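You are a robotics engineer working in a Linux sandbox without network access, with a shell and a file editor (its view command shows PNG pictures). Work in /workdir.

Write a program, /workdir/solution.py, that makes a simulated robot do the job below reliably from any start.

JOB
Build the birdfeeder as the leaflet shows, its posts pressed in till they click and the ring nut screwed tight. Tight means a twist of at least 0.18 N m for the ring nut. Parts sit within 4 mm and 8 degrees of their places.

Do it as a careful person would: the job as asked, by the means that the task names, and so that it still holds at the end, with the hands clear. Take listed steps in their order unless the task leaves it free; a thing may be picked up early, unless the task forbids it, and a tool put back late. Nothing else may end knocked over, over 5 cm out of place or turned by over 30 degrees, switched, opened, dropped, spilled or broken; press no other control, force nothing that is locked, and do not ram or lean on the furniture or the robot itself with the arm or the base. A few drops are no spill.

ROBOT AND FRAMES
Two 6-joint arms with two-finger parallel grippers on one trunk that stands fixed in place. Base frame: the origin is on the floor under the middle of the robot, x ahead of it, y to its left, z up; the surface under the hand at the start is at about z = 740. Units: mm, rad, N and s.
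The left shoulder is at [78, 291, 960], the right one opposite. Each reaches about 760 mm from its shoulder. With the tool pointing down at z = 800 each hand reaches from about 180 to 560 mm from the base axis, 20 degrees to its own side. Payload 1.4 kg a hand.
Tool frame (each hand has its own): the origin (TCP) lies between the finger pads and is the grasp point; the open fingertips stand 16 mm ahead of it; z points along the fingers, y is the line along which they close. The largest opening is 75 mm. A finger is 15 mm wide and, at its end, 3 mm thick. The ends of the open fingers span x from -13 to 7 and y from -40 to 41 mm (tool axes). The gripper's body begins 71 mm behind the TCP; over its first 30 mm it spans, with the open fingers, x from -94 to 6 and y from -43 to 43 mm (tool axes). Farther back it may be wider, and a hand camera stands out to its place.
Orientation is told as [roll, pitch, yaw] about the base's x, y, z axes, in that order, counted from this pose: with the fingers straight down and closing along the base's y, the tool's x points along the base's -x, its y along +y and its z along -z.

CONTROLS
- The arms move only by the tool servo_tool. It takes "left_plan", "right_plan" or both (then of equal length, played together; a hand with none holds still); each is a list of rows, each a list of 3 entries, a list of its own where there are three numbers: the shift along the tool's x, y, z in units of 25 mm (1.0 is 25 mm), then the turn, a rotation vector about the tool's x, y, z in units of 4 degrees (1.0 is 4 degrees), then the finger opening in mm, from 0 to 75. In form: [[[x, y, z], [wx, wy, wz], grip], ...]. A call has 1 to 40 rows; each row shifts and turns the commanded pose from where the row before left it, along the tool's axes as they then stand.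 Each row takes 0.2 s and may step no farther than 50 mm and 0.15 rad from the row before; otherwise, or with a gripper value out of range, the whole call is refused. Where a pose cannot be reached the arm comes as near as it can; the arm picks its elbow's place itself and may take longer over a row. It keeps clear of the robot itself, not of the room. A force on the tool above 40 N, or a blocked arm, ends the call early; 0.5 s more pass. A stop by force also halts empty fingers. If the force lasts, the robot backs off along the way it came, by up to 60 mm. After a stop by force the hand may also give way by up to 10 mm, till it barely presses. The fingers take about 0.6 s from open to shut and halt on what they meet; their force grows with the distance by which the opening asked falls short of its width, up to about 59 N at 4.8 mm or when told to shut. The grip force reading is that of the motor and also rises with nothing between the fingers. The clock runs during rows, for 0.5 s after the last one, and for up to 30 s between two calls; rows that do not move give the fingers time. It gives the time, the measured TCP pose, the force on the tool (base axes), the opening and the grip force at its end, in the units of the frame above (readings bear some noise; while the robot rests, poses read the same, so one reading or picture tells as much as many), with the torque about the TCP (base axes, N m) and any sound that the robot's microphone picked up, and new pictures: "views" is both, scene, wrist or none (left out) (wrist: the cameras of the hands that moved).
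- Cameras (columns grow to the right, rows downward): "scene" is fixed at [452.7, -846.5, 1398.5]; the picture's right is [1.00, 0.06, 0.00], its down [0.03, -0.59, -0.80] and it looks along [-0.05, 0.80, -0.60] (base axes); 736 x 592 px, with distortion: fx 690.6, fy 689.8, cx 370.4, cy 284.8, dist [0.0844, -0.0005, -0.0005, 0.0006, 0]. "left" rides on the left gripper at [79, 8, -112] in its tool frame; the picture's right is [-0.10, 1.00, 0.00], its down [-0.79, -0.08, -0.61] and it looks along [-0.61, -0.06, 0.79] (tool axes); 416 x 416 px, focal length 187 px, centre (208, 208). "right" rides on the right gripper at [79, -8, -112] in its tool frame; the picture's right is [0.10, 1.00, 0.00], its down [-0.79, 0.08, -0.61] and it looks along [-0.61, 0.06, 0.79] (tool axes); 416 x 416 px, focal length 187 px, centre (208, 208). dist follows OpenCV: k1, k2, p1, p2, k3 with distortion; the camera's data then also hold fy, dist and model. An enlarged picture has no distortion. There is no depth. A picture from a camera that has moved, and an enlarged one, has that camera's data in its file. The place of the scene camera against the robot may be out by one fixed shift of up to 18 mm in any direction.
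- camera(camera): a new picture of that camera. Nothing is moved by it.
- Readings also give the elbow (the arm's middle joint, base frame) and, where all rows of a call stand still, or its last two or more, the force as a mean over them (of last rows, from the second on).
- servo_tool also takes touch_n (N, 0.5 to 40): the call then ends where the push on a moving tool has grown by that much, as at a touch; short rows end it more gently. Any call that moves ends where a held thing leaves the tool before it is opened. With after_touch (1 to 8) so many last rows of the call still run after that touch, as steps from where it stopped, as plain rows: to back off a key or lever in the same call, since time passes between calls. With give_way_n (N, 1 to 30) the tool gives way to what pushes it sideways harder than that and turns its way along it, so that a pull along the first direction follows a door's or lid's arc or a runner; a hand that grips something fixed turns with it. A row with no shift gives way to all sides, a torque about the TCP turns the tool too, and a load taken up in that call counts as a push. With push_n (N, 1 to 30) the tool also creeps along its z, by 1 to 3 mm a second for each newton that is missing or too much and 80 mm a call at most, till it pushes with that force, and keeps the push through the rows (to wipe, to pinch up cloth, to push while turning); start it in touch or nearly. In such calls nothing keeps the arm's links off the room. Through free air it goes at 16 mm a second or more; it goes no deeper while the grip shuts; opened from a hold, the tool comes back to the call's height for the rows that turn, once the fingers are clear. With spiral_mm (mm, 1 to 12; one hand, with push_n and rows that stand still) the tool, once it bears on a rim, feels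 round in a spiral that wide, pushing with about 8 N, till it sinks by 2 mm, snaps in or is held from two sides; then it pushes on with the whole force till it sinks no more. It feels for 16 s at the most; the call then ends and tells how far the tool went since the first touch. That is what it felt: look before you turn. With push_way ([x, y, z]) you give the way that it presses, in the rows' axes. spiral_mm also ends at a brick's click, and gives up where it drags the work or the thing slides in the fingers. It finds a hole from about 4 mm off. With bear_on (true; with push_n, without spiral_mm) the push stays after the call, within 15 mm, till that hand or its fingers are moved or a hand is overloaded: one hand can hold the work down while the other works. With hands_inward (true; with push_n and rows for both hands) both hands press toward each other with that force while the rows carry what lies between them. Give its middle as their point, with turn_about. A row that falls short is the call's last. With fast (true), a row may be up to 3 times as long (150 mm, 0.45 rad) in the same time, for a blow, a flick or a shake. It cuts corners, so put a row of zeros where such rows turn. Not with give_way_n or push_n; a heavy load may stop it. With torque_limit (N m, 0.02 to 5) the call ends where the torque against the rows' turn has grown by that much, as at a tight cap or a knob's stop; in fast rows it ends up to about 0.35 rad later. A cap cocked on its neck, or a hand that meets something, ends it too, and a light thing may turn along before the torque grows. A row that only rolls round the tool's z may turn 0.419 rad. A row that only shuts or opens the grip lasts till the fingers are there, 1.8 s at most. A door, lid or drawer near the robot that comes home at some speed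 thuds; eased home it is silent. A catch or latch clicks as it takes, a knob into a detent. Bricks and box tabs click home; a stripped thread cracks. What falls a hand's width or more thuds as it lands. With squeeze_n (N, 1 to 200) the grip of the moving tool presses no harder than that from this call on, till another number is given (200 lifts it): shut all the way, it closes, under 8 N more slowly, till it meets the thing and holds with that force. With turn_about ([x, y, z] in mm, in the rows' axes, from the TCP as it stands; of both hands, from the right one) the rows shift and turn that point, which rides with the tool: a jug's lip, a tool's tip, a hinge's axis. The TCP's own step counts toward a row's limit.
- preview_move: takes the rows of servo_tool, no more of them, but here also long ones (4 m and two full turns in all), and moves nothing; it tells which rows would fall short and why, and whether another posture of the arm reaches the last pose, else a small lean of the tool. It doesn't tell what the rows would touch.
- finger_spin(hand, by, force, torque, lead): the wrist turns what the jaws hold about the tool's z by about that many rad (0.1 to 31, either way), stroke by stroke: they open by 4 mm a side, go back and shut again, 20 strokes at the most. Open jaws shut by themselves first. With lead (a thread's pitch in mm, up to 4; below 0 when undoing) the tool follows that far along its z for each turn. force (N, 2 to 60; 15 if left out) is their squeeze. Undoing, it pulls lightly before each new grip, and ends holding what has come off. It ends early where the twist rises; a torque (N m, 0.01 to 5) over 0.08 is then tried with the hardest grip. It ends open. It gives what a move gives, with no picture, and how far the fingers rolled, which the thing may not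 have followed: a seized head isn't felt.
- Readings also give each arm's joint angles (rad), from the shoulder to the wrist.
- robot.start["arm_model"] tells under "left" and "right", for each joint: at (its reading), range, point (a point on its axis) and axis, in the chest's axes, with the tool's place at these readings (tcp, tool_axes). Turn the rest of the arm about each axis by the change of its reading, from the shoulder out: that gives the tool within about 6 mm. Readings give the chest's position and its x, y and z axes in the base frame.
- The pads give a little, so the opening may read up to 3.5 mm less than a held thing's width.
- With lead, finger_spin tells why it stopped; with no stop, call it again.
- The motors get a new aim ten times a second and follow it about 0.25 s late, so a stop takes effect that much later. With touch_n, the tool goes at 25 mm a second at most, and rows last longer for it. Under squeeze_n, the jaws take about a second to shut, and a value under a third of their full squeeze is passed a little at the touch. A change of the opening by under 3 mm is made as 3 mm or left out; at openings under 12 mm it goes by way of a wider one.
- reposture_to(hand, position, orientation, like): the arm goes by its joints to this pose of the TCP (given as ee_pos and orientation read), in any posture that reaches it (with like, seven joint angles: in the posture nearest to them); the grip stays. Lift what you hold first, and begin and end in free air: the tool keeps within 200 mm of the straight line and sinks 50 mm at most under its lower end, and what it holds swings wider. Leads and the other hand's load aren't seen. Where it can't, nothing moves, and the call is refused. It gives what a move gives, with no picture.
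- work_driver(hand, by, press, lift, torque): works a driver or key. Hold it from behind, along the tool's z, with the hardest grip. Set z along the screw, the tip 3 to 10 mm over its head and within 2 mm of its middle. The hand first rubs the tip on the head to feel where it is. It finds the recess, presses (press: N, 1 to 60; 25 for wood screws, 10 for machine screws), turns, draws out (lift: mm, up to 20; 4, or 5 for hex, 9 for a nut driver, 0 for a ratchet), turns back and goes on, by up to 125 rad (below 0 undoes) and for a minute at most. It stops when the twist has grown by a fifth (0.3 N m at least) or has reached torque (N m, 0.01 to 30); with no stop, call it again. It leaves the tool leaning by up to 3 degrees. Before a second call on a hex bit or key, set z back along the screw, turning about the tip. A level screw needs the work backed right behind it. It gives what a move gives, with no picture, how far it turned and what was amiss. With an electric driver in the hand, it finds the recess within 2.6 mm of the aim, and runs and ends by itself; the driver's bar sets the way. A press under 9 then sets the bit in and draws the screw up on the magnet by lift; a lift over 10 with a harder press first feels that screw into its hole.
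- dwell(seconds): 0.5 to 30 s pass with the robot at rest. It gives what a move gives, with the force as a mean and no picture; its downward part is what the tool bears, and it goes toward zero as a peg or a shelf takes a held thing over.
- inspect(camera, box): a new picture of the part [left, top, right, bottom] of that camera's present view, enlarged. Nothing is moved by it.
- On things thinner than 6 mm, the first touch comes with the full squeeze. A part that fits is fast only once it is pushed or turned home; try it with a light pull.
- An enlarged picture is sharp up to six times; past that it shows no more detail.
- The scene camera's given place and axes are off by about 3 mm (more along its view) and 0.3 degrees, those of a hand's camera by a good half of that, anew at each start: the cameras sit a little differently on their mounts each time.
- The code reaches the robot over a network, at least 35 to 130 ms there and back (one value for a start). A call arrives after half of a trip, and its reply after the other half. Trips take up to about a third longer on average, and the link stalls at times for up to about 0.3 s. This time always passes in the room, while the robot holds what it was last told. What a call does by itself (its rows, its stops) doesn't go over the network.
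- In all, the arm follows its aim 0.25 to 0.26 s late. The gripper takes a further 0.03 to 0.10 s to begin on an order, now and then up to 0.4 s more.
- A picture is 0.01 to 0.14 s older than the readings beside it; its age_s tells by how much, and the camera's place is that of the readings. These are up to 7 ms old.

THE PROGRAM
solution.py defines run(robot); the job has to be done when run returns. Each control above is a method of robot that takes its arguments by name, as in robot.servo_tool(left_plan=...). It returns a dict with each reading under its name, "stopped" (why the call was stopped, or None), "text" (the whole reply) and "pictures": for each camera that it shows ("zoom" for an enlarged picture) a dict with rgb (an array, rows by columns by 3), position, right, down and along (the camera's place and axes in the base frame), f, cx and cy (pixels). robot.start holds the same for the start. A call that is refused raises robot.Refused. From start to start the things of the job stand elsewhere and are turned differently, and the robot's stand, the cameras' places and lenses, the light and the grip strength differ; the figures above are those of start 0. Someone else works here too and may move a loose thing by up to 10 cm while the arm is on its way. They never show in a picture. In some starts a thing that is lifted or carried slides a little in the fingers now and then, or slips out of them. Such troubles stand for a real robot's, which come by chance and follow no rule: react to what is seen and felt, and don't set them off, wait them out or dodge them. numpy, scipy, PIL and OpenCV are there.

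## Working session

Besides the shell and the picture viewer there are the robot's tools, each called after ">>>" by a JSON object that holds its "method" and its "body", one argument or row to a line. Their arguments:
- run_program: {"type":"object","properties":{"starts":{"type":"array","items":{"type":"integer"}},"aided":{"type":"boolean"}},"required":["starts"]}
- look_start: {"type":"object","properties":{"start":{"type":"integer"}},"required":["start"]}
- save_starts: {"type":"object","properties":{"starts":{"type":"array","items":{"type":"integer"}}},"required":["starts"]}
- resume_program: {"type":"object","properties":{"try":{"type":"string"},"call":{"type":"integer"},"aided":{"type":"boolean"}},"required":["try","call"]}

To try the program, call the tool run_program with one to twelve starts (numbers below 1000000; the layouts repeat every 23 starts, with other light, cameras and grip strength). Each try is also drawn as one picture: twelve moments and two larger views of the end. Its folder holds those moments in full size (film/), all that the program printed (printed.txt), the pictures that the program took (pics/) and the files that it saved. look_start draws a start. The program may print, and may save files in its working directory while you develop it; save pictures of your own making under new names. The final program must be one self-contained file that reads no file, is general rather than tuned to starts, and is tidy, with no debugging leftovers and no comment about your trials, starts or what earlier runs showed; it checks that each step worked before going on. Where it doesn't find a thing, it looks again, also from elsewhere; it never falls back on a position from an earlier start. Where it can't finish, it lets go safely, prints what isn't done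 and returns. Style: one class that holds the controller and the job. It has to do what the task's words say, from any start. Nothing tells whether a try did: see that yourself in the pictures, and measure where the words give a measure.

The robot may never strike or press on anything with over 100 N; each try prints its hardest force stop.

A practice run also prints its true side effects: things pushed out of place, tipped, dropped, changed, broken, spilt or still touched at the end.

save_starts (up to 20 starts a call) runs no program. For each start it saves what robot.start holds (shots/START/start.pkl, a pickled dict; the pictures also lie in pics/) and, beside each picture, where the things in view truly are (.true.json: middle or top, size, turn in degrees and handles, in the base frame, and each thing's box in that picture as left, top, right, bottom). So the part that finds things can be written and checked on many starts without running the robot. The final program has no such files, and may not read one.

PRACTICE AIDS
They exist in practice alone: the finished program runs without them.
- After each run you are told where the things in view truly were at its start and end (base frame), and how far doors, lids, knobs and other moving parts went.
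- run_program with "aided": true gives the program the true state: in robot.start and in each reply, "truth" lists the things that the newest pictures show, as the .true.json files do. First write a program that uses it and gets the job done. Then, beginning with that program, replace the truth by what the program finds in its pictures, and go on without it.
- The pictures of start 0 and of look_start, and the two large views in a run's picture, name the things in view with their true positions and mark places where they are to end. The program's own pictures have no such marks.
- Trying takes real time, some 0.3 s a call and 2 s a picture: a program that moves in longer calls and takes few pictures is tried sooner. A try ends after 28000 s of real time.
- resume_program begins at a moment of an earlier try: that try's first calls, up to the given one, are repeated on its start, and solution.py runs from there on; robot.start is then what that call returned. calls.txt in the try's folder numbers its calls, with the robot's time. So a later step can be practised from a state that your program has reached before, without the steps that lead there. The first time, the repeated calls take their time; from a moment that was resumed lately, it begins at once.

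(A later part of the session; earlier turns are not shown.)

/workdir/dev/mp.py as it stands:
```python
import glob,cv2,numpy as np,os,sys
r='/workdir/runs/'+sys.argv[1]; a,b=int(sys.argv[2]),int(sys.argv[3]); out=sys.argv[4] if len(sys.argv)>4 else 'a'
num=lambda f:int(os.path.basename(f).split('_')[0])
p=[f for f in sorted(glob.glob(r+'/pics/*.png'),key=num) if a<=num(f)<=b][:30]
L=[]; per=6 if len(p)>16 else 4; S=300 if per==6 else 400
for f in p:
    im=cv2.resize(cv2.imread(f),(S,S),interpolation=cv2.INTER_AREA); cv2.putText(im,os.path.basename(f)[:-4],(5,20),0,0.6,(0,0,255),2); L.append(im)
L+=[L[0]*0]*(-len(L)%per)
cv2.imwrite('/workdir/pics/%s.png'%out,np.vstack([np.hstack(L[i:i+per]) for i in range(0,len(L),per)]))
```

```bash
cd /workdir; sed -n 1,260p src/f_job.py
```

```text
    # ------------------------------------------------------------ measuring parts

    def measure(self, arm, thing):
        """Finds anew, from close by, where a thing is that is to be taken. If it is gone from there, looks for it."""
        body, middle = thing.holder or thing, SHAPES[thing.kind].middle
        shape, parts = self.whole(body)
        view = self.look_at(arm, body.kind, [body.pose], 10)
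        view = shadowless(view) if thing.kind == 'nut' else view
        aloft = self.on_feeder(thing) or raised(body.kind, body.pose) or tipped(thing)
        tilt = 5 if aloft else {'nut': 14, 'rack': 1}.get(body.kind, 2)
        found = locate([view], shape, body.pose if aloft else rested(body.kind, body.pose),
                       (8, 8, 3, tilt, tilt, max(tilt, 6)), self.screens(*parts),
                       carry(inv(body.pose) @ thing.pose, middle), 12)
        if thing.kind == 'nut' and not aloft:
            found = fit([view], shape, rested('nut', found.pose), (3, 3, 0.3, 0.3, 0.3, 3), self.screens(thing), 6)
        if found.quality > 0.55 and found.count > 25:
            self.move(body, found.pose)
            if body is not thing:
                body, found = thing, locate([view], SHAPES[thing.kind], thing.pose, (0.5, 0.5, 0.5, 2, 2, 1),
                                            self.screens(thing), np.zeros(3), 1)
        if found.quality < 0.5 and found.seen > 40:
            if thing.grip is None and (self.failures > 2 or not self.on_feeder(thing)):
                self.refind(body, arm)
            raise RuntimeError('the %s was not where it had been' % body.kind)

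    def fit_feeder(self, view, spread, anchor, slide):
        """Fits the base, with the posts that are fast in it, to a view; slide is how many mm to search.
        For a load that goes on above the roof, it is the end of the rod that counts."""
        shape, parts = self.firm()
        loads = [(SHAPES[arm.load.kind], self.load_pose(arm)) for arm in self.arms if arm.load]
        found = locate([view], shape, self.base.pose, spread, self.screens(*parts) + loads, anchor, slide)
        if loads and shape.low[2] > RIM and slide < 10:
            end = fit([view], ROD_END, found.pose, (0.4, 0.4, 0.1, 0.1, 0.1, 0.1),
                      self.screens(self.base) + loads, 0, anchor)
            found.pose = end.pose if end.quality > 0.55 and end.count > 12 else found.pose
        return found

    def base_seen(self, arm, point):
        """Where this arm's camera has the base, with most care for a point in the base's frame."""
        points = np.array([(125 * i, 125 * j, 10) for i, j in CORNERS] + [point + (0, 0, 20)])
        found = self.fit_feeder(self.look(arm, carry(self.base.pose, points)), (10, 10, 4, 1.3, 1.3, 3), point, 18)
        if found.quality < 0.6 or found.count < 50:
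            raise RuntimeError('the base was not where it had been')
        return found.pose

    def load_pose(self, arm):
        return self.tool(arm) @ inv(arm.load.grip)

    def close_up(self, arm, plan):
        """A picture of the load and of the guide below it."""
        points = np.vstack([carry(self.load_pose(plan.arm), np.vstack(hulls(SHAPES[plan.thing.kind]))),
                            carry(self.base.pose, plan.mouth - (0, 0, 20))])
        if plan.thing.kind == 'roof':
            points = np.vstack([points, carry(self.base.pose, [(90 * i, 90 * j, 0) for i, j in CORNERS])])
        return self.look(arm, padded(points, 12))

    def fit_load(self, plan, view, start, spread, usual, reaches=NEAR):
        """Fits the load's pose in the tool's frame to a view. Where the quality falls short of the usual one,
        the load may have slid or swung between the fingers."""
        back, shape = inv(self.tool(plan.arm)), SHAPES[plan.thing.kind]
        view = Record(**{**vars(view), 'camera': back @ view.camera, 'balls': placed_balls(back, view.balls)})
        screens, anchor = [(other, back @ where) for other, where in self.standing()], plan.grip[:3, 3]

        def proof(found):
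            return worth(found) * found.quality / (1 + norm(found.pivot - carry(start, anchor)) / 50)

        best = first = fit([view], shape, start, spread, screens, 0, anchor, reaches)
        for k in range(90):
            slide, swing, enough = ((2.3 * k ** 0.5, 0.1, usual - 0.07) if k < 50
                                    else (k % 7, 0.7, min(usual - 0.07, 0.62)))
            if first.seen < 25 or best.quality > enough:
                break
            slid = (shift(slide * cos(2.4 * k), 0, slide * sin(2.4 * k)) @ about(1, swing * sin(1.7 * k)) @ start
                    @ about(2, radians(3 * spread[3]) * sin(2.9 * k)))
            best = max(best, fit([view], shape, slid, spread, screens, 6, anchor, FAR), key=proof)
        best = best if proof(best) > 1.15 * proof(first) else first
        return best if best.quality > 0.5 and best.count > 15 else fit([], shape, start, spread, anchor=anchor)

    def squared(self, plan, load):
        """A pose of the load in the tool's frame, without what the flat pads don't allow. A round part may roll."""
        anchor = shift(*plan.grip[:3, 3])
        planned = inv(plan.grip) @ anchor
        step = gap(planned, load @ anchor)
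        roll = about(2, step[3:] @ load[:3, 2] * (KINDS[plan.thing.kind].play > 1))
        return nudged(planned, step * (1, 0, 1, 0, 1, 0), planned[:3, 3]) @ inv(anchor) @ roll

    def note_grip(self, plan, grip):
        """Notes how the load is held. A round part needn't be turned back for having rolled."""
        if len(KINDS[plan.thing.kind].turns) == len(ROUND):
            plan.place = plan.place @ about(2, yaw_of(plan.thing.grip @ inv(grip)))
        plan.thing.grip = grip

    def side_view(self, plan):
        """The other hand's picture of the load, placed by the feeder in it, and the fit that places it."""
        view = self.close_up(self.other(plan.arm), plan)
        view.camera = self.base.pose @ plan.eye
        found = self.fit_feeder(view, (1.5, 1.5, 1, 0.15, 0.15, 0.5), plan.mouth, 4)
        if found.quality < 0.5:
            found = self.fit_feeder(view, (5, 5, 3, 1, 1, 2), plan.mouth, 12)
        if found.quality < 0.45:
            raise RuntimeError('the feeder is not where it had been')
        plan.eye = inv(found.pose) @ view.camera
        view.camera = self.base.pose @ plan.eye
        return view, found

    def measure_load(self, plan):
        """Finds how the load stands to its place. Each hand's camera tells what lies across its line of sight."""
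        arm, thing, play = plan.arm, plan.thing, KINDS[plan.thing.kind].play
        own, tool, start = self.close_up(arm, plan), self.tool(arm), self.squared(plan, inv(thing.grip))
        base = self.fit_feeder(own, (2.5, 2.5, 2, 0.2, 0.2, 0.5), plan.mouth, 5)
        if base.quality < (0.45 if base.count >= 20 else 0.7) or base.count < 6 or thing.kind == 'roof':
            if base.seen > 80 and thing.kind != 'roof':
                raise RuntimeError('the feeder is not where it had been')
            base = fit([], SHAPES['base'], self.base.pose, (6, 6, 4, 0.5, 0.5, 0.5), anchor=plan.mouth)
        self.move(self.base, base.pose)
        spread, loose = (2.5, 0.3, 2.5, play, 2, play), (5, 5, 5, 1 + play, 3, 1 + play)
        held = self.fit_load(plan, own, start, spread, plan.usual[0], CLOSE if plan.gauged else NEAR)
        if plan.eye is None:
            if not plan.gauged or norm(gap(start, held.pose)[:3]) > 4:
                self.note_grip(plan, inv(held.pose))
            plan.usual[0] = max(held.quality, 0.7)
            return
        side, placing = self.side_view(plan)
        seen = self.fit_load(plan, side, start if plan.gauged else self.squared(plan, held.pose), loose, plan.usual[1])
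        if not seen.count and (not held.count or not base.count):
            raise RuntimeError('the %s cannot be seen in the hand' % thing.kind)
        foot = (tool @ held.pose)[:3, 3]
        bias = np.diag(np.r_[[0.3] * 3, radians([play] * 3)] ** 2)
        of_base, of_eye = doubt_at(base, foot), doubt_at(placing, foot) + depth_doubt(side, foot, 3) + bias

        def joint(near, far):
            of_load, miss = (doubt_at(near, foot, tool) + depth_doubt(own, foot, 1.5),
                             gap(tool @ near.pose, tool @ far.pose))
            pull = np.linalg.solve(of_base + of_load + of_eye + doubt_at(far, foot, tool), miss) * bool(far.count)
            return Record(base=nudged(base.pose, -of_base @ pull, foot),
                          load=nudged(tool @ near.pose, of_load @ pull, foot),
                          value=(1.3 * worth(near) / (worth(held) + 1) + worth(far) / (worth(seen) + 1)
                                 - pull @ miss / 30),
                          discord=pull @ miss, qualities=[max(near.quality, 0.7), max(far.quality, 0.7)])

        options = [joint(held, seen)]
        if options[0].discord > 8:
            ray = unit(held.pose[:3, 3] - arm.mount[:3, 3])
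            options += [joint(self.fit_load(plan, own, self.squared(plan, pose), spread, 0, CLOSE), seen)
                        for pose in (start, seen.pose, inv(tool) @ options[0].load)]
            options += [joint(held, self.fit_load(plan, side, shift(*ray * depth) @ held.pose, loose, 0, CLOSE))
                        for depth in range(-6, 7, 2)]
        best = max(options, key=lambda option: option.value)
        self.move(self.base, best.base)
        self.note_grip(plan, inv(best.load) @ tool)
        plan.gauged, plan.usual = True, best.qualities
        if norm((thing.grip - plan.grip)[:3, 3]) > 20:
            raise RuntimeError('the %s cannot be seen in the hand' % thing.kind)

    def lookouts(self, plan, height):
        """Poses of the other hand from which it sees the load from the side at this height, the best first."""
        arm, eye, kind = plan.arm, self.other(plan.arm), KINDS[plan.thing.kind]
        shape, where = SHAPES[plan.thing.kind], self.base.pose @ shift(z=height) @ plan.place
        tools = np.array([self.goal(plan, height) for height in (height, plan.release, kind.clear + 25)])
        if merit(arm.model, tools[:1], plan.width, self.obstacles())[0] == -np.inf:
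            return []
        balls = arm_balls(arm.model, joints_for(arm.model, tools), hand_balls(arm.side, plan.width))
        own = unit(where[:3, 3] - (tools[0] @ arm.mount)[:3, 3])
        gazes = self.gazes(eye, where[:3, 3], (260, 310, 370, 440), range(-10, 80, 12), (-0.6, 0, 0.6), alone=True)
        steepness = 0.3 if plan.mouth[2] < POST_TOP else 0
        values, lens, others = np.zeros(len(gazes)), self.lens(eye), np.vstack(balls)
        for k, tool in enumerate(gazes):
            mine = arm_balls(eye.model, joints_for(eye.model, tool), hand_balls(eye.side, 75))
            room = (cdist(mine[:, :3], others[:, :3]) - mine[:, 3:] - others[:, 3]).min()
            view = Record(**{**vars(lens), 'camera': tool @ eye.mount}, balls=balls[0],
                          rgb=np.zeros((PICTURE, PICTURE)))
            ray = where[:3, 3] - view.camera[:3, 3]
            angle = norm(np.cross(unit(ray), own))
            if room > 25 and unit(ray)[2] < -steepness and angle > 0.4:
                seen = len(samples(view, shape, where, self.standing())[0])
                values[k] = min(room / 25 - 1, 1) * (seen > 20) * seen * angle * np.sqrt(np.hypot(*ray[:2])) / norm(ray)
        return gazes[np.argsort(-values)[:np.count_nonzero(values)]]

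    def watch(self, plan, gazes):
        """Brings the other hand to the first of the poses from which it can make out the base."""
        eye = self.other(plan.arm)
        for tool in self.random.permutation(gazes[:20])[:3] if self.failures else gazes[:12:4]:
            try:
                self.travel(eye, tool)
                plan.eye = inv(self.base_seen(eye, plan.mouth)) @ self.lens(eye).camera
                return
            except RuntimeError:
                continue
        if len(gazes) and self.failures < 3:
            raise RuntimeError('the %s cannot be watched' % plan.thing.kind)
        self.park(eye)

    # ------------------------------------------------------------ taking and placing

    def plan(self, things, places, kind=None, bonus=0, without=(), arms=None):
        """The best way to take one of the things and to bring it to one of the places in the base's frame."""
        best = Record(value=-np.inf, thing=None)
        for thing, arm in product(things, arms or self.arms):
            obstacles, ways = self.obstacles(None, thing, *without), ways_to_take(thing.kind, thing.pose, not kind)
            taking = pick_merits(arm.model, ways, thing.kind, thing.pose,
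                                 obstacles if thing.grip is None else self.obstacles(arm, thing))
            good = np.flatnonzero(taking > -np.inf)
            if len(good) and len(places):
                placing, release = place_merits(arm.model, ways.grips[good], ways.widths[good],
                                                self.base.pose @ places, obstacles, kind)
                value = taking[good, None] + placing + bonus + self.whim((len(good), 1))
                i, j = np.unravel_index(value.argmax(), value.shape)
                if value[i, j] > best.value:
                    best = Record(value=value[i, j], thing=thing, arm=arm, pick=ways.picks[good[i]], place=places[j],
                                  grip=ways.grips[good[i]], width=ways.widths[good[i]], opening=ways.openings[good[i]],
                                  release=release[i, j], relay=kind is None)
        return best

    def whim(self, size):
        """Chance values that grow with the setbacks, so that a way that failed isn't chosen again and again."""
        return 0.7 * self.failures * self.random.normal(size=size)

    def free_spots(self, thing, aloft=False):
        """Poses in the base's frame where the thing could lie as it lay, or be held upright in the air.
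        It is kept near where things have stood, and so away from the table's edges."""
        shape, rest = SHAPES[thing.kind], np.eye(4)
        if not aloft:
            rest = rested(thing.kind, thing.pose if thing.pose[2, 2] < 0.7 else rest)
        rest = shift(*-carry(rest, shape.middle) * (1, 1, aloft)) @ rest
        heights, ideal = ((150, 210), (340, 60)) if aloft else ((10,), (380, 250))
        spots = np.array(list(product(range(260, 561, 50), range(-520, 521, 65), TABLE + np.array(heights))))
        if not aloft:
            known = np.vstack([carry(other.first, np.vstack(hulls(SHAPES[other.kind]))) for other in self.things])
            right = min([known[:, 1].min() - 40] + [rack.first[1, 3] - 275 for rack in self.all_of('rack')])
            near = known[:, 0].min() + (80 if thing.kind == 'nut' else 35)
            spots[:, :2] = spots[:, :2].clip((near, right), known.max(0)[:2] + (0, 80))
            spots = np.unique(spots, axis=0)
        others = self.standing(thing) + [(SHAPES['base'], shift(-self.too_far()) @ self.base.pose)]
        room = np.min([distance(other, carry(inv(where), spots)) for other, where in others], 0)
        spots = spots[room > norm(carry(rest, np.vstack(hulls(shape)))[:, :2], axis=1).max() + 32]
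        spots = spots[np.argsort(norm(np.abs(spots[:, :2]) - ideal, axis=1))[:16]] * (1, 1, aloft)
        return (inv(self.base.pose) @ shift(*spots.T)[:, None] @ yaws(360, 30) @ rest).reshape(-1, 4, 4)

    def stopovers(self, thing, places, carrier):
        """Poses to which an arm may bring the thing so that it can be taken on to one of the places, and how well.
        A perch or a post that has fallen over is passed to the other hand in the air."""
        aloft, obstacles = fallen(thing), self.obstacles(None, thing)
        spots = self.free_spots(thing, aloft)
        ways, onward = ways_to_take(thing.kind, self.base.pose @ spots[0]), np.full(len(spots), -np.inf)
        for arm in [self.other(carrier)] if aloft else self.arms:
            placing = place_merits(arm.model, ways.grips, ways.widths, self.base.pose @ places, obstacles,
                                   thing.kind)[0].max(1) - ways.costs
            good = np.argsort(-placing)[:min(np.isfinite(placing).sum(), 40)]
            taking = place_merits(arm.model, ways.picks[good], ways.widths[good] + 5, self.base.pose @ spots,
                                  obstacles)[0]
            onward = np.maximum(onward, (taking + placing[good, None]).max(0, initial=-np.inf))
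        good = np.argsort(-onward)[:np.isfinite(onward).sum()]
        return spots[good], onward[good]

    def cramped(self, plan, tool):
        """Whether the arm would run into something with its tool at this pose."""
        arm = plan.arm
        balls = arm_balls(arm.model, joints_for(arm.model, tool)[None], hand_balls(arm.side, plan.width))
        return clearance(balls, self.obstacles(None, plan.thing))[0] < -4
```

```bash
cd /workdir; sed -n 225,495p src/e_class.py
```

```text
            arm.parked = True

    # ------------------------------------------------------------ looking

    def look(self, arm, points=None):
        """A picture from the hand's camera, enlarged round the points if any are given."""
        if points is None:
            picture = self.robot.camera(camera=arm.name)['pictures'][arm.name]
        else:
            spots = pixels(self.lens(arm), points).clip(0, PICTURE)
            half = np.clip(np.ptp(spots, axis=0).max() / 2 + 4, PICTURE / 12, PICTURE / 2)
            middle = ((spots.min(0) + spots.max(0)) / 2).clip(half, PICTURE - half)
            box = np.r_[middle - half, middle + half].clip(0, PICTURE)
            picture = self.robot.inspect(camera=arm.name, box=[float(side) for side in box])['pictures']['zoom']
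        arm.read = camera_pose(picture) @ inv(arm.told_mount)
        own, other = placed_balls(self.tool(arm), hand_balls(arm.side, self.width(arm))), self.other(arm)
        return view_of(picture, self.tool(arm) @ arm.mount, np.vstack([own, self.balls(other, other.load)]))

    def lens(self, arm):
        whole = self.robot.start['pictures'][arm.name]
        return Record(camera=self.tool(arm) @ arm.mount, f=whole['f'], centre=(whole['cx'], whole['cy']))

    def look_at(self, arm, kind, poses, margin):
        """An enlarged picture of a thing that has one of these poses, give or take the margin."""
        corners = np.vstack(hulls(FULL_RACK if kind == 'rack' else SHAPES[kind]))
        if kind == 'base':
            corners = corners[corners[:, 2] <= RIM]
        corners = carry(np.array(poses), corners).reshape(-1, 3)
        return self.look(arm, np.vstack([corners + (margin * i, margin * j, 0) for i, j in CORNERS]))

    def gazes(self, arm, point, distances, tilts=range(-10, 40, 15), asides=(0,), alone=False):
        """Free poses from which the hand's camera has the point above the fingertips, the nearest first.
        If alone, the other arm is left out of account."""
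        azimuth = np.arctan2(point[1] - 300 * arm.side, point[0] - 60)
        heading, tilt, far, aside = np.array(list(product(radians(range(-80, 81, 20)), radians(tilts),
                                                          distances, asides))).T
        seen = arm.mount[:3, 3] + far[:, None] * unit(np.outer(aside, (0, 1, 0)) + (-0.24, 0, 0.97))
        tools = shift(*point) @ pointing(azimuth + heading, tilt) @ shift(*-seen.T)
        eyes = (tools @ arm.mount)[:, :3, 3]
        good = merit(arm.model, tools, 75, self.obstacles(None if alone else arm) + [(LEAFLET, np.eye(4))], 25) > 20
        good &= tools[:, 2, 3] > TABLE + 100
        for shape, where in self.screens(*self.all_of('base')):
            if shape.high[2] > 100:
                unhidden = good & ~hidden(shape, carry(inv(where), point), carry(inv(where), eyes), 6)
                good = unhidden if unhidden.any() else good
        tools = tools[good]
        return tools[np.argsort(norm((joints_for(arm.model, tools) - self.joints(arm)) * LEVERS, axis=1))]

    def face(self, arm, point, distances, variety=1):
        """Brings the empty hand to look at a point, from one of so many poses. Returns whether it can."""
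        tools = self.gazes(arm, point, distances)[:variety]
        if len(tools):
            arm.opening = 75.0
            self.travel(arm, self.random.choice(tools))
        return len(tools) > 0

    def patches(self, view, table, kind):
        """Guesses at things of this kind in the view, apart from the things that are known.
        A painted part also shows on the wood of the base or the rack."""
        masks, free = colours(view, table)
        known = np.zeros(free.shape, np.uint8)
        for shape, where in self.standing():
            for corners in hulls(shape):
                if kind not in PAINTED or np.ptp(corners[:, :2], axis=0).max() < 200:
                    spots = pixels(view, carry(where, corners)).clip(-2000, 2000)
                    cv2.fillConvexPoly(known, cv2.convexHull(np.int32(spots)), 1)
        known = cv2.dilate(known, np.ones((int(view.f / 45) | 1,) * 2, np.uint8)) > 0
        solids = hulls(self.expected(kind))[{'rack': slice(1, None), 'perch': slice(3)}.get(kind, slice(None))]
        return solids and guesses(view, masks[kind] & ~known, free & ~known, solids, attitudes(kind, self.lost(kind)))

    def identify(self, arm, kind, guesses):
        """Looks closely at the guesses for a patch. Returns the fit if such a thing truly is there."""
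        view = self.look_at(arm, kind, [guess.pose for guess in guesses], 12)
        patches = self.patches(view, arm.table, kind)
        if not patches:
            return None
        starts, eye = [option.pose for option in patches[0]], view.camera[:3, 3]
        shape, views = self.expected(kind), [shadowless(view) if kind == 'nut' else view]
        dropped = kind in PAINTED and any(thing.lost and thing.takes for thing in self.things)
        depth, tilt = {'nut': (3, 10), 'base': (10, 3), 'rack': (10, 3)}.get(kind, (4, 3 if dropped else 1.5))
        if kind == 'base':
            starts = starts[0] @ yaws(360, 90)
        elif dropped:
            starts += [shift(*(eye - carry(start, shape.middle)) * RACK_TOP / (eye[2] - TABLE)) @ start
                       for start in starts if kind != 'perch' or start[2, 2] < 0.7]

        def proof(result):
            sunk = dropped and clearance(placed_balls(result.pose, balls_of(shape) * (1, 1, 1, 0)),
                                         self.standing()) < -5
            return 0 if sunk else result.count * result.quality ** 2

        spread = (12, 12, 6, 15, 15, 15) if kind in SQUAT and self.lost(kind) else (12, 12, depth, tilt, tilt, 8)
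        found = max((fit(views, shape, start, spread, self.screens(), 14, reaches=FAR) for start in starts), key=proof)
        if (dropped or kind in UNSEEN) and found.quality < 0.8 and patches[0][0].score > 0.5:
            found = max((locate(views, shape, start, spread, self.screens(), shape.middle, 12 if dropped else 45)
                         for start in starts), key=proof)
        found.score = patches[0][0].score
        middle = carry(found.pose, SHAPES[kind].middle)
        score, quality = {'nut': (0.45, 0.62), 'base': (0.3, 0.68), 'rack': (0.3, 0.72)}.get(kind, (0.3, 0.62))
        likely = found.score > score and found.quality > quality - 0.06 * dropped and proof(found)
        apart = clearance(np.r_[middle, 0][None, None], self.standing())[0] > 1
        if not (likely and apart and within_reach(middle) and found.count > len(shape.edges) / 4):
            return None
        again = any(kind == other and norm(middle - spot) < 12 and norm(eye - place) > 60
                    for other, spot, place in self.glimpses)
        self.glimpses.append((kind, middle, eye))
        return found if again or kind in UNSEEN or found.score * found.quality > 0.5 - 0.06 * dropped else None

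    def scan(self, arm, kinds):
        """Adds the things of these kinds that the hand's camera can make out from where it is."""
        view = self.look(arm)
        arm.table = table_tint(view)
        for kind in kinds:
            for options in self.patches(view, arm.table, kind)[:COUNTS[kind] + 1]:
                middle = carry(options[0].pose, SHAPES[kind].middle)
                near = norm((middle - view.camera[:3, 3])[:2]) < 1.7 * (view.camera[2, 3] - TABLE)
                if kind in self.missing() and options[0].score > 0.25 and within_reach(middle) and near:
                    found = self.identify(arm, kind, options)
                    if found:
                        self.add(kind, found.pose)
        return view

    def rummage(self, thing, body):
        """Looks for a lost post or pane by its edges, on the base or the rack, where its colour doesn't show."""
        shape, corners = SHAPES[thing.kind], carry(body.pose, padded(hulls(SHAPES[body.kind])[0], 10))
        arm, (whole, parts) = self.free_arm(corners.mean(0)), self.whole(body)

        def fits(view, starts, reaches):
            results = [fit([view], shape, start, (15, 15, 9, 12, 12, 8), self.screens(), 14, reaches=reaches)
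                       for start in starts]
            return sorted(results, key=worth, reverse=True)

        self.park(self.other(arm))
        if not self.face(arm, corners.mean(0), (320, 380), 20):
            return
        view = self.look(arm, padded(corners, 15))
        found = locate([view], whole, body.pose, (10, 10, 4, 1.3, 1.3, 3), self.screens(*parts), whole.middle, 10)
        self.move(body, found.pose if found.quality > 0.6 else body.pose)
        view = unexplained(view, self.standing())
        starts, flips = list(thing.pose @ about(0, radians(range(-45, 46, 15)))), np.eye(4)[None]
        if thing.kind == 'post':
            starts += posts_along_edges(view, corners)
            flips = np.vstack([yaws(90, 22.5), shift(z=POST_SHOULDER) @ about(0, pi) @ yaws(90, 22.5)])
        for rough in fits(view, starts, NEAR)[:4]:
            view = unexplained(self.look_at(arm, thing.kind, [rough.pose], 15), self.standing())
            found = fits(view, rough.pose @ flips, FAR)[0]
            if found.quality > 0.72 and found.count > 70:
                return self.add(thing.kind, found.pose)

    def search(self, kinds, near=(400, 0)):
        """Looks over the table, beginning near a place, till no thing of these kinds is missing."""
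        spots = [np.array([x, y, TABLE]) for x in (240, 400, 560, 700) for y in range(-525, 526, 150)]
        for variety in (1, 30):
            for body, thing in product(2 * (self.all_of('base') + self.all_of('rack')), self.things):
                if thing.lost and thing.kind in RACK_PLACES and thing.kind in kinds:
                    self.rummage(thing, body)
            unseen = list(spots)
            while unseen and set(kinds) & set(self.missing()):
                unseen.sort(key=lambda spot: norm(spot[:2] - near))
                spot = unseen.pop(0)
                arm = self.free_arm(spot)
                self.park(self.other(arm))
                if self.face(arm, spot, (270, 320, 380, 450), variety):
                    view = self.scan(arm, [kind for kind in self.missing() if kind in kinds])
                    unseen = [spot for spot in unseen if norm(spot - view.camera[:3, 3]) > 400 or not in_sight(
                        view, spot + [(70 * i, 70 * j, 40) for i, j in CORNERS], self.standing()).all()]
        return not set(kinds) & set(self.missing())

    # ------------------------------------------------------------ calibrating

    def calibrate_mount(self, arm):
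        """Finds the camera's true place on the hand from its view of the fingers."""
        tool = self.tool(arm)
        view = self.look(arm, carry(tool, [(7, -48, 16), (7, 48, 16), (7, 0, -30)]))
        view.camera, view.balls = arm.mount, view.balls[:0]
        found = fit([view], fingers_shape(self.width(arm)), np.eye(4), (3, 3, 3, 0.15, 0.15, 0.15),
                    search=14, anchor=np.zeros(3), reaches=FAR)
        if found.quality > 0.75:
            arm.mount = arm.first_mount = inv(found.pose) @ arm.mount
        return found.quality > 0.75

    def calibrate(self, arm, landmark, count):
        """Finds how the arm truly stands against its readings, from views of a thing on the table."""
        self.park(self.other(arm))
        shape = SHAPES[landmark.kind]
        sightings, tried = [], [self.joints(arm)]
        while len(sightings) < count and len(tried) < 3 * count:
            middle = carry(landmark.pose, (*shape.middle[:2], 20))
            tools = self.gazes(arm, middle, (250, 300, 360), range(-10, 60, 15))
            if not len(tools):
                break
            joints = joints_for(arm.model, tools)
            novelty = norm((joints[:, None] - tried) * (1, 1, 1, 1, 1, 0.5), axis=2).min(1)
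            choice = (novelty - np.linspace(0, 0.3, len(tools))).argmax() if len(tried) > 1 else 0
            self.travel(arm, tools[choice])
            tried.append(joints[choice])
            view = self.look_at(arm, landmark.kind, [landmark.pose], 15 if sightings or arm.sightings else 40)
            found = locate([view], shape, landmark.pose, (20, 20, 20, 4, 4, 4), self.standing(landmark), shape.middle,
                           15 if sightings else 50, 0.7)
            if found.quality < 0.5:
                self.refind(landmark, arm)
            if found.quality < 0.7 or found.count < len(shape.edges) / 3:
                continue
            spread = 0.5 if landmark is self.base else 1.2
            sightings.append((self.joints(arm), inv(view.camera) @ found.pose, len(arm.sightings), spread))
            model, mount, misses = calibration(arm.side, arm.first_mount, arm.sightings + sightings, self.datum)
            if misses[len(arm.sightings):].max() > 4.5 * spread:
                sightings = []
                self.move(landmark, level(found.pose))
            else:
                arm.model, arm.mount = model, mount
                self.move(landmark, level(self.tool(arm) @ mount @ sightings[-1][1]))
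        arm.sightings += sightings
        return len(sightings) == count

    def refind(self, thing, arm):
        """Looks for a thing that isn't where it was."""
        thing.lost = True
        self.scan(arm, [thing.kind])
        if not self.search([thing.kind], thing.pose[:2, 3]):
            raise RuntimeError('the %s cannot be found' % thing.kind)

    def strayed(self, thing):
        """Looks all over the table for a thing that can't be made out in its place. Returns whether it lies there."""
        thing.lost = True
        try:
            self.search([thing.kind], thing.pose[:2, 3])
            return not thing.lost
        finally:
            thing.lost = False

    def find_base(self, arm):
        """Finds the feeder anew from afar, in case it has been moved."""
        shape, parts = self.whole(self.base)
        for variety in (1, 10, 30, 30):
            if self.face(arm, carry(self.base.pose, (0, 0, 60)), (330, 400, 470), variety):
                view = self.look(arm, carry(self.base.pose, padded(np.array([(0, 0, 60)]), 170)))
                found = locate([view], shape, level(self.base.pose), (40, 40, 4, 1.3, 1.3, 12), self.screens(*parts),
                               shape.middle, 110, 0.72)
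                if found.quality > 0.68 and found.count > 80:
                    return self.move(self.base, found.pose)
            self.park(self.other(arm))
        self.strayed(self.base)

    def survey(self):
        """Finds the parts, and calibrates both arms against the base."""
        self.datum = None
        for arm in self.arms:
            arm.model, arm.mount, arm.sightings = arm.plain, arm.first_mount, []
            self.park(arm)
            for heading in (0.8, -0.3, 1.2):
                if self.calibrate_mount(arm):
                    break
                self.travel(arm, shift(250, 440 * arm.side, 1030) @ pointing(heading * arm.side, 0.1))
        if not self.search(['base', 'rack']):
            raise RuntimeError('the base and the rack cannot be found')
        left, right = self.arms
        for arm in (right, left):
            if not self.calibrate(arm, self.base, 7):
                raise RuntimeError('the base cannot be seen well')
            if arm is right:
                self.datum = self.base.pose
        self.park(left)
        self.find_base(right)
        if norm(gap(self.datum, self.base.pose)[:2]) > 6:
            raise RuntimeError('the base was moved while the arms were being calibrated')
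        self.calibrate(right, self.all_of('rack')[0], 3)
        self.search(['frame', 'roof'], (450, 400))
        for thing in (self.all_of('frame') + self.all_of('roof'))[:1]:
            self.calibrate(self.free_arm(thing.pose[:3, 3]), thing, 3)
        self.search(COUNTS, (300, 500))
```

```bash
cd /workdir; sed -n 1,130p src/e_class.py; sed -n 225,287p src/b_models.py; head -60 runs/082_start135/calls.txt | cut -c1-140; ls runs/082_start135/pics | head -50
```

```text
# ---------------------------------------------------------------- the job

class GivenUp(Exception):
    pass


class Builder:
    """Moves the arms, keeps track of the parts and builds the feeder. A step that fails raises RuntimeError."""

    def __init__(self, robot):
        self.robot, self.reading = robot, robot.start
        self.random = np.random.default_rng(0)
        self.things, self.glimpses, self.flaws, self.arms = [], [], [], []
        self.task = self.datum = None
        self.clicks = self.failures = 0
        for name, side in (('left', 1), ('right', -1)):
            arm = Record(name=name, side=side, plain=arm_model(side), model=arm_model(side), opening=75.0,
                         load=None, parked=False, free_height=TABLE, table=None, sightings=[])
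            arm.aim = arm.read = read_pose(robot.start, name)
            arm.mount = arm.first_mount = arm.told_mount = inv(arm.read) @ camera_pose(robot.start['pictures'][name])
            self.arms.append(arm)

    # ------------------------------------------------------------ where things are

    def note(self, reply):
        self.reading = reply
        self.clicks += 'snap' in reply.get('heard', '')
        for arm in self.arms:
            arm.read = read_pose(reply, arm.name)

    def joints(self, arm):
        return joints_for(arm.plain, arm.read)

    def tool(self, arm):
        return links(arm.model, self.joints(arm))[3]

    def width(self, arm):
        return self.reading[arm.name + '_width']

    def carried(self, arm, *without):
        """Balls that cover the hand and its load, in the tool's frame. Empty fingers may be about to move."""
        width = self.width(arm)
        moving = arm.load is None and abs(arm.opening - width) > 2
        balls = hand_balls(arm.side, width, arm.opening) if moving else hand_balls(arm.side, width)
        if arm.load is None or any(arm.load is thing for thing in without):
            return balls
        return np.vstack([balls, placed_balls(inv(arm.load.grip), balls_of(SHAPES[arm.load.kind]))])

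    def balls(self, arm, *without):
        return arm_balls(arm.model, self.joints(arm), self.carried(arm, *without))

    def other(self, arm):
        return self.arms[arm is self.arms[0]]

    def free_arm(self, point):
        """The arm on the point's side, unless it has a load."""
        arm = self.arms[int(point[1] < 0)]
        return self.other(arm) if arm.load else arm

    def all_of(self, kind):
        return [thing for thing in self.things if thing.kind == kind and not thing.lost]

    def lost(self, kind):
        return [thing for thing in self.things if thing.kind == kind and thing.lost]

    @property
    def base(self):
        return self.things[0]

    def on_feeder(self, thing):
        return np.abs(carry(inv(self.base.pose) @ thing.pose, SHAPES[thing.kind].middle)[:2]).max() < 115

    def places(self, kind):
        """For each seat for this kind of part that is still empty, the poses in which a part fits it."""
        taken = [thing.pose[:2, 3] for thing in self.all_of(kind) if thing.holder is self.base]
        return [seat @ KINDS[kind].turns for seat in seats(kind)
                if all(norm((self.base.pose @ seat)[:2, 3] - spot) > 10 for spot in taken)]

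    def too_far(self):
        """By how much the feeder should come nearer for its empty seats to be within reach."""
        excess = max([(self.base.pose @ turns)[0, 0, 3] - FARTHEST for turns in self.places('perch')], default=0)
        return excess + 20 if excess > 0 else 0

    def missing(self):
        return [kind for kind, count in COUNTS.items() if len(self.all_of(kind)) < count]

    def add(self, kind, where, holder=None):
        """Notes a thing that was found, which may be one that had been lost."""
        for thing in self.lost(kind):
            thing.holder = None
            return self.move(thing, where)
        thing = Record(kind=kind, pose=where, first=where, holder=holder, grip=None, lost=False, takes=0)
        self.things.insert(0 if kind == 'base' else len(self.things), thing)
        for part, places in RACK_PLACES.items() if kind == 'rack' else ():
            for place in places:
                self.add(part, where @ place, thing)

    def move(self, thing, where):
        """Notes that a thing, with all that it holds, stands at where."""
        for part in self.things:
            if part.holder is thing:
                part.pose = where @ inv(thing.pose) @ part.pose
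        thing.pose, thing.lost = where, False

    def standing(self, *without):
        """The things that stand about, as (shape, pose)."""
        return [(SHAPES[thing.kind], thing.pose) for thing in self.things
                if thing.grip is None and not thing.lost and not (thing.holder or thing).lost
                and not any(thing is other for other in without)]

    def screens(self, *without):
        """What may hide things from a camera."""
        return self.standing(*without) + [(CHEST, np.eye(4))]

    def whole(self, thing, kinds=KINDS):
        """A thing's shape together with the parts of these kinds that it holds, and all of these things."""
        parts = [part for part in self.things if part.holder is thing and part.kind in kinds]
        shapes = [(SHAPES[part.kind], inv(thing.pose) @ part.pose) for part in parts]
        return joined(SHAPES[thing.kind], *shapes), [thing] + parts

    def firm(self):
        """The shape of what stands firmly in the feeder and guides the next part, and the things that it covers."""
        kinds = [part.kind for part in self.things if part.holder is self.base]
        if 'roof' in kinds:
            return CAPPED_CROWN if 'washer' in kinds else CROWN, self.whole(self.base, set(kinds) - {'nut'})[1]
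        return self.whole(self.base, ('post', 'frame'))

    def expected(self, kind):
        """The shape that a missing thing of this kind should show."""
        return self.whole(self.lost(kind)[0])[0] if self.lost(kind) else FULL_RACK if kind == 'rack' else SHAPES[kind]
FULL_RACK = joined(SHAPES['rack'], *((SHAPES[kind], place) for kind in RACK_PLACES for place in RACK_PLACES[kind]))

COUNTS = dict(base=1, rack=1, roof=1, frame=1, cone=1, cup=2, perch=4, washer=1, nut=1, post=4, pane=4)
PAINTED, SQUAT = ('cone', 'cup', 'perch', 'roof'), ('cone', 'cup')


def yaws(span, pitch):
    return about(2, radians(np.arange(0, span, pitch)))


def attitudes(kind, lost):
    """The ways in which a loose thing may rest on the table, each with the turns that differ.
    A squat part that was lost may also lean on something, or lie on its side."""
    if kind in SQUAT and lost:
        rests = [shift(z=-TABLE) @ rested(kind, about(0, lean)) for lean in radians([25, 55, 85, 118])]
        return [yaws(1, 1)] + [third @ yaws(120, 20) @ rest for third in yaws(360, 120) for rest in rests]
    if kind == 'nut':
        rests = [shift(z=z) @ about(0, lean) @ about(2, roll) @ shift(z=-18) for z, lean, roll
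                 in ((8.7, pi / 2, -0.5), (7.7, 1.76, 0), (8.7, pi / 2, 0.5), (12.4, 1.36, pi / 2))]
        return [yaws(360, 15) @ rest for rest in rests] + [yaws(180, 30)]
    if kind == 'perch':
        return [yaws(180, 10)] + [yaws(180, 10) @ shift(z=6) @ about(0, roll) @ shift(z=-36)
                                  for roll in (-1.49, 1.49, pi)]
    if kind == 'post':
        return [yaws(90, 15), yaws(360, 10) @ shift(z=8.85) @ about(0, pi / 2) @ shift(z=-68)]
    if kind == 'pane':
        return [yaws(180, 10) @ shift(z=1.4) @ about(0, pi / 2) @ shift(z=-54)]
    if kind == 'rack':
        return [about(2, radians(np.arange(-30, 31, 6)))]
    return [yaws(90, 9) if kind in ('base', 'roof', 'frame') else yaws(1, 1)]


def rested(kind, where):
    """The pose raised or lowered till the thing rests on the table; the nut also tips till it lies lowest."""
    axis, pivot = unit(np.cross(where[:3, 2], (0, 0, 1))), carry(where, (0, 0, 16))
    poses = np.array([nudged(where, np.r_[0, 0, 0, axis * radians(angle)], pivot)
                      for angle in (range(-25, 26) if kind == 'nut' else [0])])
    lowest = carry(poses, np.vstack(hulls(SHAPES[kind])))[..., 2].min(1)
    return shift(z=TABLE - lowest.max()) @ poses[lowest.argmax()]


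def underside(kind, where):
    """The height of the thing's lowest point."""
    return carry(where, np.vstack(hulls(SHAPES[kind])))[:, 2].min()


def raised(kind, where):
    """Whether the thing lies on something else than the table."""
    return underside(kind, where) > TABLE + 7


def tipped(thing):
    return thing.kind in SQUAT and thing.pose[2, 2] < 0.99


def fallen(thing):
    return thing.kind in ('perch', 'post') and thing.pose[2, 2] < 0.7


def within_reach(point):
    return 150 < point[0] < 800 and abs(point[1]) < 650


1 4.6 s servo_tool
2 4.7 s inspect
3 6.7 s servo_tool
4 6.8 s inspect
5 10.8 s servo_tool
6 10.8 s camera
7 11.2 s inspect
8 15.7 s servo_tool
9 19.7 s servo_tool
10 19.7 s camera
11 24.2 s servo_tool
12 28.6 s servo_tool
13 28.6 s camera
14 33.5 s servo_tool
15 38.5 s servo_tool
16 38.6 s camera
17 44.6 s servo_tool
18 47.8 s servo_tool
19 47.9 s camera
20 48.4 s inspect
21 51.9 s servo_tool
22 55.1 s servo_tool
23 55.2 s camera
24 58.9 s servo_tool
25 62.3 s servo_tool
26 62.3 s camera
27 62.8 s inspect
28 63.2 s inspect
29 66.8 s servo_tool
30 70.2 s servo_tool
31 70.2 s camera
32 73.9 s servo_tool
33 76.2 s servo_tool
34 76.3 s camera
35 76.6 s inspect
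36 79.4 s servo_tool
37 81.7 s servo_tool
38 81.8 s camera
39 84.4 s servo_tool
40 87.8 s servo_tool
41 87.9 s camera
42 91.5 s servo_tool
43 94.9 s servo_tool
44 95.0 s camera
45 98.6 s servo_tool
46 101.2 s servo_tool
47 101.3 s camera
48 101.6 s inspect
49 105.5 s servo_tool
50 105.5 s inspect
51 113.0 s servo_tool
52 113.1 s inspect
53 116.2 s servo_tool
54 116.3 s inspect
55 121.4 s servo_tool
56 121.5 s inspect
57 125.0 s servo_tool
58 125.1 s inspect
59 127.4 s servo_tool
60 127.5 s inspect
000_left.json
000_left.png
000_right.json
000_right.png
000_scene.json
000_scene.png
002_zoom.json
002_zoom.png
005_zoom.json
005_zoom.png
007_right.json
007_right.png
008_zoom.json
008_zoom.png
012_left.json
012_left.png
016_right.json
016_right.png
020_left.json
020_left.png
025_right.json
025_right.png
026_zoom.json
026_zoom.png
030_left.json
030_left.png
034_right.json
034_right.png
035_zoom.json
035_zoom.png
036_zoom.json
036_zoom.png
040_left.json
040_left.png
044_right.json
044_right.png
045_zoom.json
045_zoom.png
049_left.json
049_left.png
053_right.json
053_right.png
057_left.json
057_left.png
061_right.json
061_right.png
062_zoom.json
062_zoom.png
065_zoom.json
065_zoom.png
```

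```bash
cd /workdir; python3 dev/mp.py 082_start135 61 125; cat runs/082_start135/pics/062_zoom.json; cat dev/pc.py; ls dev | head -150 | tr '\n' ' '; nproc; sed -n 260,488p src/f_job.py
```

```text
{"position": [175.7, -492.7, 1115.2], "right": [-0.5372, 0.8427, -0.0338], "down": [0.4366, 0.3121, 0.8438], "along": [0.7217, 0.4385, -0.5356], "f": 437.5, "cx": 155.2, "cy": 348.3, "age_s": 0.013}import glob,json,os,sys
r='/workdir/runs/'+sys.argv[1]; lo,hi=float(sys.argv[2]),float(sys.argv[3])
calls=[l.split() for l in open(r+'/calls.txt') if l.split()[0].isdigit()]
pc=[c for c in calls if c[3] in('inspect','camera')]
fs=sorted((f for f in glob.glob(r+'/pics/*.png') if not f.split('/')[-1].startswith('000')),key=lambda f:int(f.split('/')[-1].split('_')[0]))
P={c[0]:f for c,f in zip(pc[-len(fs):],fs)}
print(' '.join('[%s %s]'%(P[c[0]].split('/')[-1].split('_')[0],','.join(str(round(x)) for x in json.load(open(P[c[0]][:-3]+'json'))['position'])) if c[0] in P else c[0]+':'+c[1]+' '.join(c[4:]) for c in calls if lo<float(c[1])<hi))
ed.py feas.py gs.py hint.txt k0.py kin.py lib0.py mc.py models.py mos.py mp.py ms.py off.py pc.py rall.py replay.py rp.py rv.py solution071.py solution078.py solution081.py src048 src049 src050 src059 src062 src064 src068 src069 src070 src071 src078 src081 src_pre11 st.py tail.py vis.py x_body.py x_collect.py x_cone.py x_drop.py x_hack.py x_hyst.py x_ins.py x_job.py x_nut.py x_nut2.py x_nut3.py x_nut4.py x_nut5.py x_nut6.py x_peck.py x_post.py x_posts.py x_short.py x_squat.py x_stiff.py x_stress.py x_survey.py x_under.py 2
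        return clearance(balls, self.obstacles(None, plan.thing))[0] < -4

    def approach(self, plan):
        """Brings the open fingers round the thing. Returns the pose that they were meant to reach."""
        arm, thing = plan.arm, plan.thing
        arm.opening = plan.opening
        planned = thing.pose @ plan.pick
        above = headroom(thing.kind, thing.pose, planned)
        self.travel(arm, shift(z=max(above + 15, HOVER)) @ planned)
        for attempt in range(5):
            self.measure(arm, thing)
            tool = thing.pose @ plan.pick
            if self.cramped(plan, tool) or thing.grip is None and norm(gap(planned, tool)[3:]) > 0.2:
                raise RuntimeError('the %s lies otherwise than it had seemed' % thing.kind)
            if attempt and norm((tool - self.tool(arm))[:2, 3]) < 1.5 + 0.5 * attempt:
                break
            if not attempt:
                self.reach(arm, shift(z=above + 9) @ tool, 12)
            self.step(arm, shift(z=above) @ tool, 12 if attempt else 0, 0.9)
        if above > 16:
            self.step(arm, shift(z=8) @ tool)
        tips = carry(tool, [(7, 0, 16), (-6, 0, 16)])[:, 2].min()
        if tips < TABLE + 3:
            self.step(arm, shift(z=TABLE - 1 - tips) @ tool)
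        for _ in range(3):
            if (self.tool(arm) - tool)[2, 3] > 1.2:
                self.step(arm, tool)
        return tool

    def grasp(self, plan):
        arm, thing = plan.arm, plan.thing
        tool = self.approach(plan)
        self.set_fingers(arm, 0, 12 if thing.kind == 'cup' else 200)
        self.play(arm, [arm.aim] * 2)
        if not self.holding(plan):
            thing.lost = thing.holder is None and thing.grip is None and not self.on_feeder(thing)
            raise RuntimeError('the %s was not gripped well' % thing.kind)
        thing.grip = plan.grip @ shift(*(inv(tool) @ self.tool(arm))[:3, 3] * (1, 0, 1))
        self.task, plan.source, thing.holder = plan, thing.holder, None
        arm.load, self.other(arm).load = thing, None
        thing.takes += 1

    def take(self, plan):
        arm = plan.arm
        self.park(self.other(arm))
        self.grasp(plan)
        above = shift(z=HOVER + KINDS[plan.thing.kind].clear * self.on_feeder(plan.thing)) @ self.tool(arm)
        if self.glide(arm, shift(z=18) @ arm.aim, 6) or self.reach(arm, above) or not self.holding(plan):
            raise RuntimeError('the %s did not come up with the hand' % plan.thing.kind)

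    def hand_over(self, plan):
        """Holds the load out, and takes it with the other hand."""
        giver, taker, thing = plan.arm, self.other(plan.arm), plan.thing
        self.park(taker)
        self.travel(giver, self.goal(plan, 0))
        thing.pose = self.load_pose(giver)
        onward = self.plan([thing], np.vstack(self.places(thing.kind)), thing.kind, arms=[taker])
        if not onward.thing:
            raise RuntimeError('the other hand cannot take the %s' % thing.kind)
        self.grasp(onward)
        self.set_fingers(giver, plan.width + 12)
        self.reach(giver, self.tool(giver) @ shift(z=-60), 10)

    def holding(self, plan):
        return max(plan.width - 4.5, 1) < self.width(plan.arm) < plan.width + 3

    def goal(self, plan, height):
        """The tool's pose with the load so high above its place."""
        return self.base.pose @ shift(z=height) @ plan.place @ plan.thing.grip

    def offset(self, plan):
        """Where the load's foot is, from its place, in the base's axes."""
        return (inv(self.base.pose) @ self.load_pose(plan.arm) - plan.place)[:3, 3]

    def line_up(self, plan):
        """Brings the load over its guide, and the other hand to where it sees both from the side."""
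        arm, kind = plan.arm, KINDS[plan.thing.kind]
        plan.mouth = carry(plan.place, (0, 0, SHAPES[plan.thing.kind].low[2] + kind.mouth))
        plan.eye, plan.gauged, plan.usual, plan.clicks = None, False, [0.95, 0.95], self.clicks
        self.park(self.other(arm))
        for height in (kind.mouth + 5, kind.clear + 50, kind.clear + 110):
            gazes = self.lookouts(plan, height)
            if len(gazes):
                break
        self.travel(arm, self.goal(plan, max(height * bool(len(gazes)), kind.clear + 20)))
        if not self.holding(plan):
            raise RuntimeError('the %s has left the hand' % plan.thing.kind)
        if plan.thing.kind != 'roof':
            self.move(self.base, self.base_seen(arm, plan.mouth))
        self.watch(plan, gazes)
        self.measure_load(plan)
        if self.cramped(plan, self.goal(plan, plan.release)):
            raise RuntimeError('the %s has swung in the hand' % plan.thing.kind)
        if height > kind.clear + 20:
            plan.eye = None
        arm.free_height = self.goal(plan, kind.clear + 20)[2, 3]
        self.step(arm, self.goal(plan, kind.mouth + 9))
        self.measure_load(plan)

    def aim_at_mouth(self, plan, aside):
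        """Brings the load, by sight, to just above the mouth of its guide, or so far aside from it."""
        for attempt in range(10):
            if not self.holding(plan):
                raise RuntimeError('the %s has left the hand' % plan.thing.kind)
            self.measure_load(plan)
            if norm((self.offset(plan) - aside)[:2]) < 0.8 + 0.15 * attempt:
                return
            goal = shift(*self.base.pose[:3, :3] @ aside) @ self.goal(plan, KINDS[plan.thing.kind].mouth + 2.5)
            self.step(plan.arm, goal, 12, 0.8)
        raise RuntimeError('the %s cannot be held over its place' % plan.thing.kind)

    def caught(self, plan):
        """Whether the load's seat has taken hold of it: it has clicked, or doesn't follow a light pull."""
        arm, start, height = plan.arm, plan.arm.read, self.offset(plan)[2]
        if self.clicks > plan.clicks or height > 4:
            return self.clicks > plan.clicks
        self.glide(arm, shift(z=20) @ start, 10)
        stuck = self.offset(plan)[2] < height + 6
        if stuck:
            self.glide(arm, start, 10)
        return stuck

    def enter(self, plan):
        """Brings the load into the mouth of its guide. If it keeps meeting the edge, tries in a spiral round it."""
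        arm, kind = plan.arm, KINDS[plan.thing.kind]
        self.step(arm, self.goal(plan, kind.mouth + 2.5))
        for misses in range(13):
            self.aim_at_mouth(plan, 0.85 * max(misses - 2, 0) ** 0.5
                              * np.array([cos(2.4 * misses), sin(2.4 * misses), 0]))
            aim = arm.aim
            self.glide(arm, shift(z=kind.inside - 2.5 - self.offset(plan)[2]) @ aim, 5, touch_n=8)
            if self.offset(plan)[2] < kind.inside or self.caught(plan):
                return
            self.play(arm, [shift(z=height) @ aim for height in (12, 12, 6, 0)])
        raise RuntimeError('the %s does not go in' % plan.thing.kind)

    def lower(self, plan):
        """Slides the load down its guide, to where it is let go, and rocks it where it catches.
        The roof is always rocked, so that its boss drops into the frame."""
        arm, kind = plan.arm, plan.thing.kind
        lag = joints_for(arm.plain, arm.aim) - joints_for(arm.model, self.goal(plan, self.offset(plan)[2]))

        def aims(height, sway, turn):
            loads = np.array([shift(sway * sin(a), sway * sin(2 * a), height) @ plan.place @ about(2, turn * sin(a))
                              for a in np.linspace(0, 2 * pi, 13)])
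            return links(arm.plain, joints_for(arm.model, self.base.pose @ loads @ plan.thing.grip) + lag)[3]

        def home():
            slack = 5 if kind == 'post' or attempt > 3 else 2
            return self.clicks > plan.clicks or self.offset(plan)[2] < plan.release + slack

        for attempt in range(6):
            self.glide(arm, aims(plan.release - 2 - 1.5 * attempt, 0, 0)[0], 6, touch_n=12)
            if kind == 'roof' or not home():
                self.play(arm, aims(self.offset(plan)[2] - 3, 0 if home() else 2 + attempt / 2,
                                    radians(KINDS[kind].play + 1)))
            if not self.holding(plan):
                break
            if home():
                return
        raise RuntimeError('the %s does not slide home' % kind)

    def press(self, plan):
        """Presses the load down till there has been a further click, and keeps the soft wrist from swerving."""
        arm, start = plan.arm, plan.arm.aim
        for _ in range(9):
            step = winding(arm.model, self.joints(arm), self.load_pose(arm)[:3, 3], (0, 0, -4))
            step += self.lack(arm, self.goal(plan, self.offset(plan)[2])) * (0, 0, 0, 0.7, 0.7, 0.7)
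            if self.clicks > plan.clicks or self.creep(arm, step):
                break
        self.glide(arm, start, 5)
        return self.clicks > plan.clicks

    def let_go(self, plan):
        arm, thing, kind = plan.arm, plan.thing, KINDS[plan.thing.kind]
        away = self.goal(plan, HOVER if plan.relay else kind.clear + 20)
        self.set_fingers(arm, max(plan.width + 7, 40 if plan.relay else kind.berth))
        self.play(arm, [arm.aim] * 2)
        arm.load, thing.grip, thing.pose = None, None, self.base.pose @ plan.place
        thing.holder = None if plan.relay else self.base
        self.reach(arm, away, 12)

    def glances(self, plan, shape):
        """Pictures of a part in its seat: from where the hands are, then from elsewhere."""
        thing, corners = plan.thing, np.vstack(hulls(shape))
        yield self.look(plan.arm, padded(carry(thing.pose, corners), 14))
        if plan.eye is not None:
            view = self.look(self.other(plan.arm), padded(carry(thing.pose, corners), 14))
            yield Record(**{**vars(view), 'camera': self.base.pose @ plan.eye})
        for arm in plan.arm, self.other(plan.arm):
            self.park(self.other(arm))
            if self.face(arm, carry(thing.pose, (0, 0, shape.high[2] + 8)), (240, 290, 340), 10):
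                if thing.kind != 'roof':
                    self.move(self.base, self.base_seen(arm, plan.place[:3, 3]))
                yield self.look(arm, padded(carry(thing.pose, corners), 14))

    def confirm(self, plan):
        """Makes sure that a part that was let go sits in its place. If it sits askew, or is a post
        that hasn't clicked, it is noted as loose, to be taken again."""
        thing, sights = plan.thing, []
        shape = BARREL if thing.kind == 'nut' else SHAPES[thing.kind]
        for view in self.glances(plan, shape):
            tight, wide = (locate([view], shape, thing.pose, spread, self.standing(thing), shape.middle, slide)
                           for spread, slide in (((2, 2, 2, 1, 1, 1), 3), ((8, 8, 8, 8, 8, 8), 15)))
            found = wide if worth(wide) > 1.3 * worth(tight) else tight
            found.home = (thing.kind != 'post' and norm(found.pivot - carry(thing.pose, shape.middle)) < 6
                          and norm(gap(thing.pose, found.pose)[3:]) < radians(3.5))
            if found.quality > 0.6 and found.count >= 15:
                if found.home and found.quality > 0.73:
                    return
                sights.append(found)
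        best = max(sights, key=lambda sight: sight.quality, default=None)
        if not best and self.strayed(thing):
            raise RuntimeError('the %s did not stay in its place' % thing.kind)
        if best and not best.home and thing.takes < 5 and not KINDS[thing.kind].drop:
            thing.pose, thing.holder = best.pose, None
            if self.plan([thing], plan.place @ KINDS[thing.kind].turns, thing.kind).thing:
                raise RuntimeError('the %s does not sit well' % thing.kind)
            thing.pose, thing.holder = self.base.pose @ plan.place, self.base
        if not best or not best.home:
            self.flaws.append('a %s may not sit well in its place' % thing.kind)

    def set_down(self, plan):
        """Lays the load on the table."""
        self.travel(plan.arm, self.goal(plan, HOVER))
        self.reach(plan.arm, self.goal(plan, 14), 12)
        self.step(plan.arm, self.goal(plan, 6))
        self.step(plan.arm, self.goal(plan, 0))
        self.let_go(plan)
```

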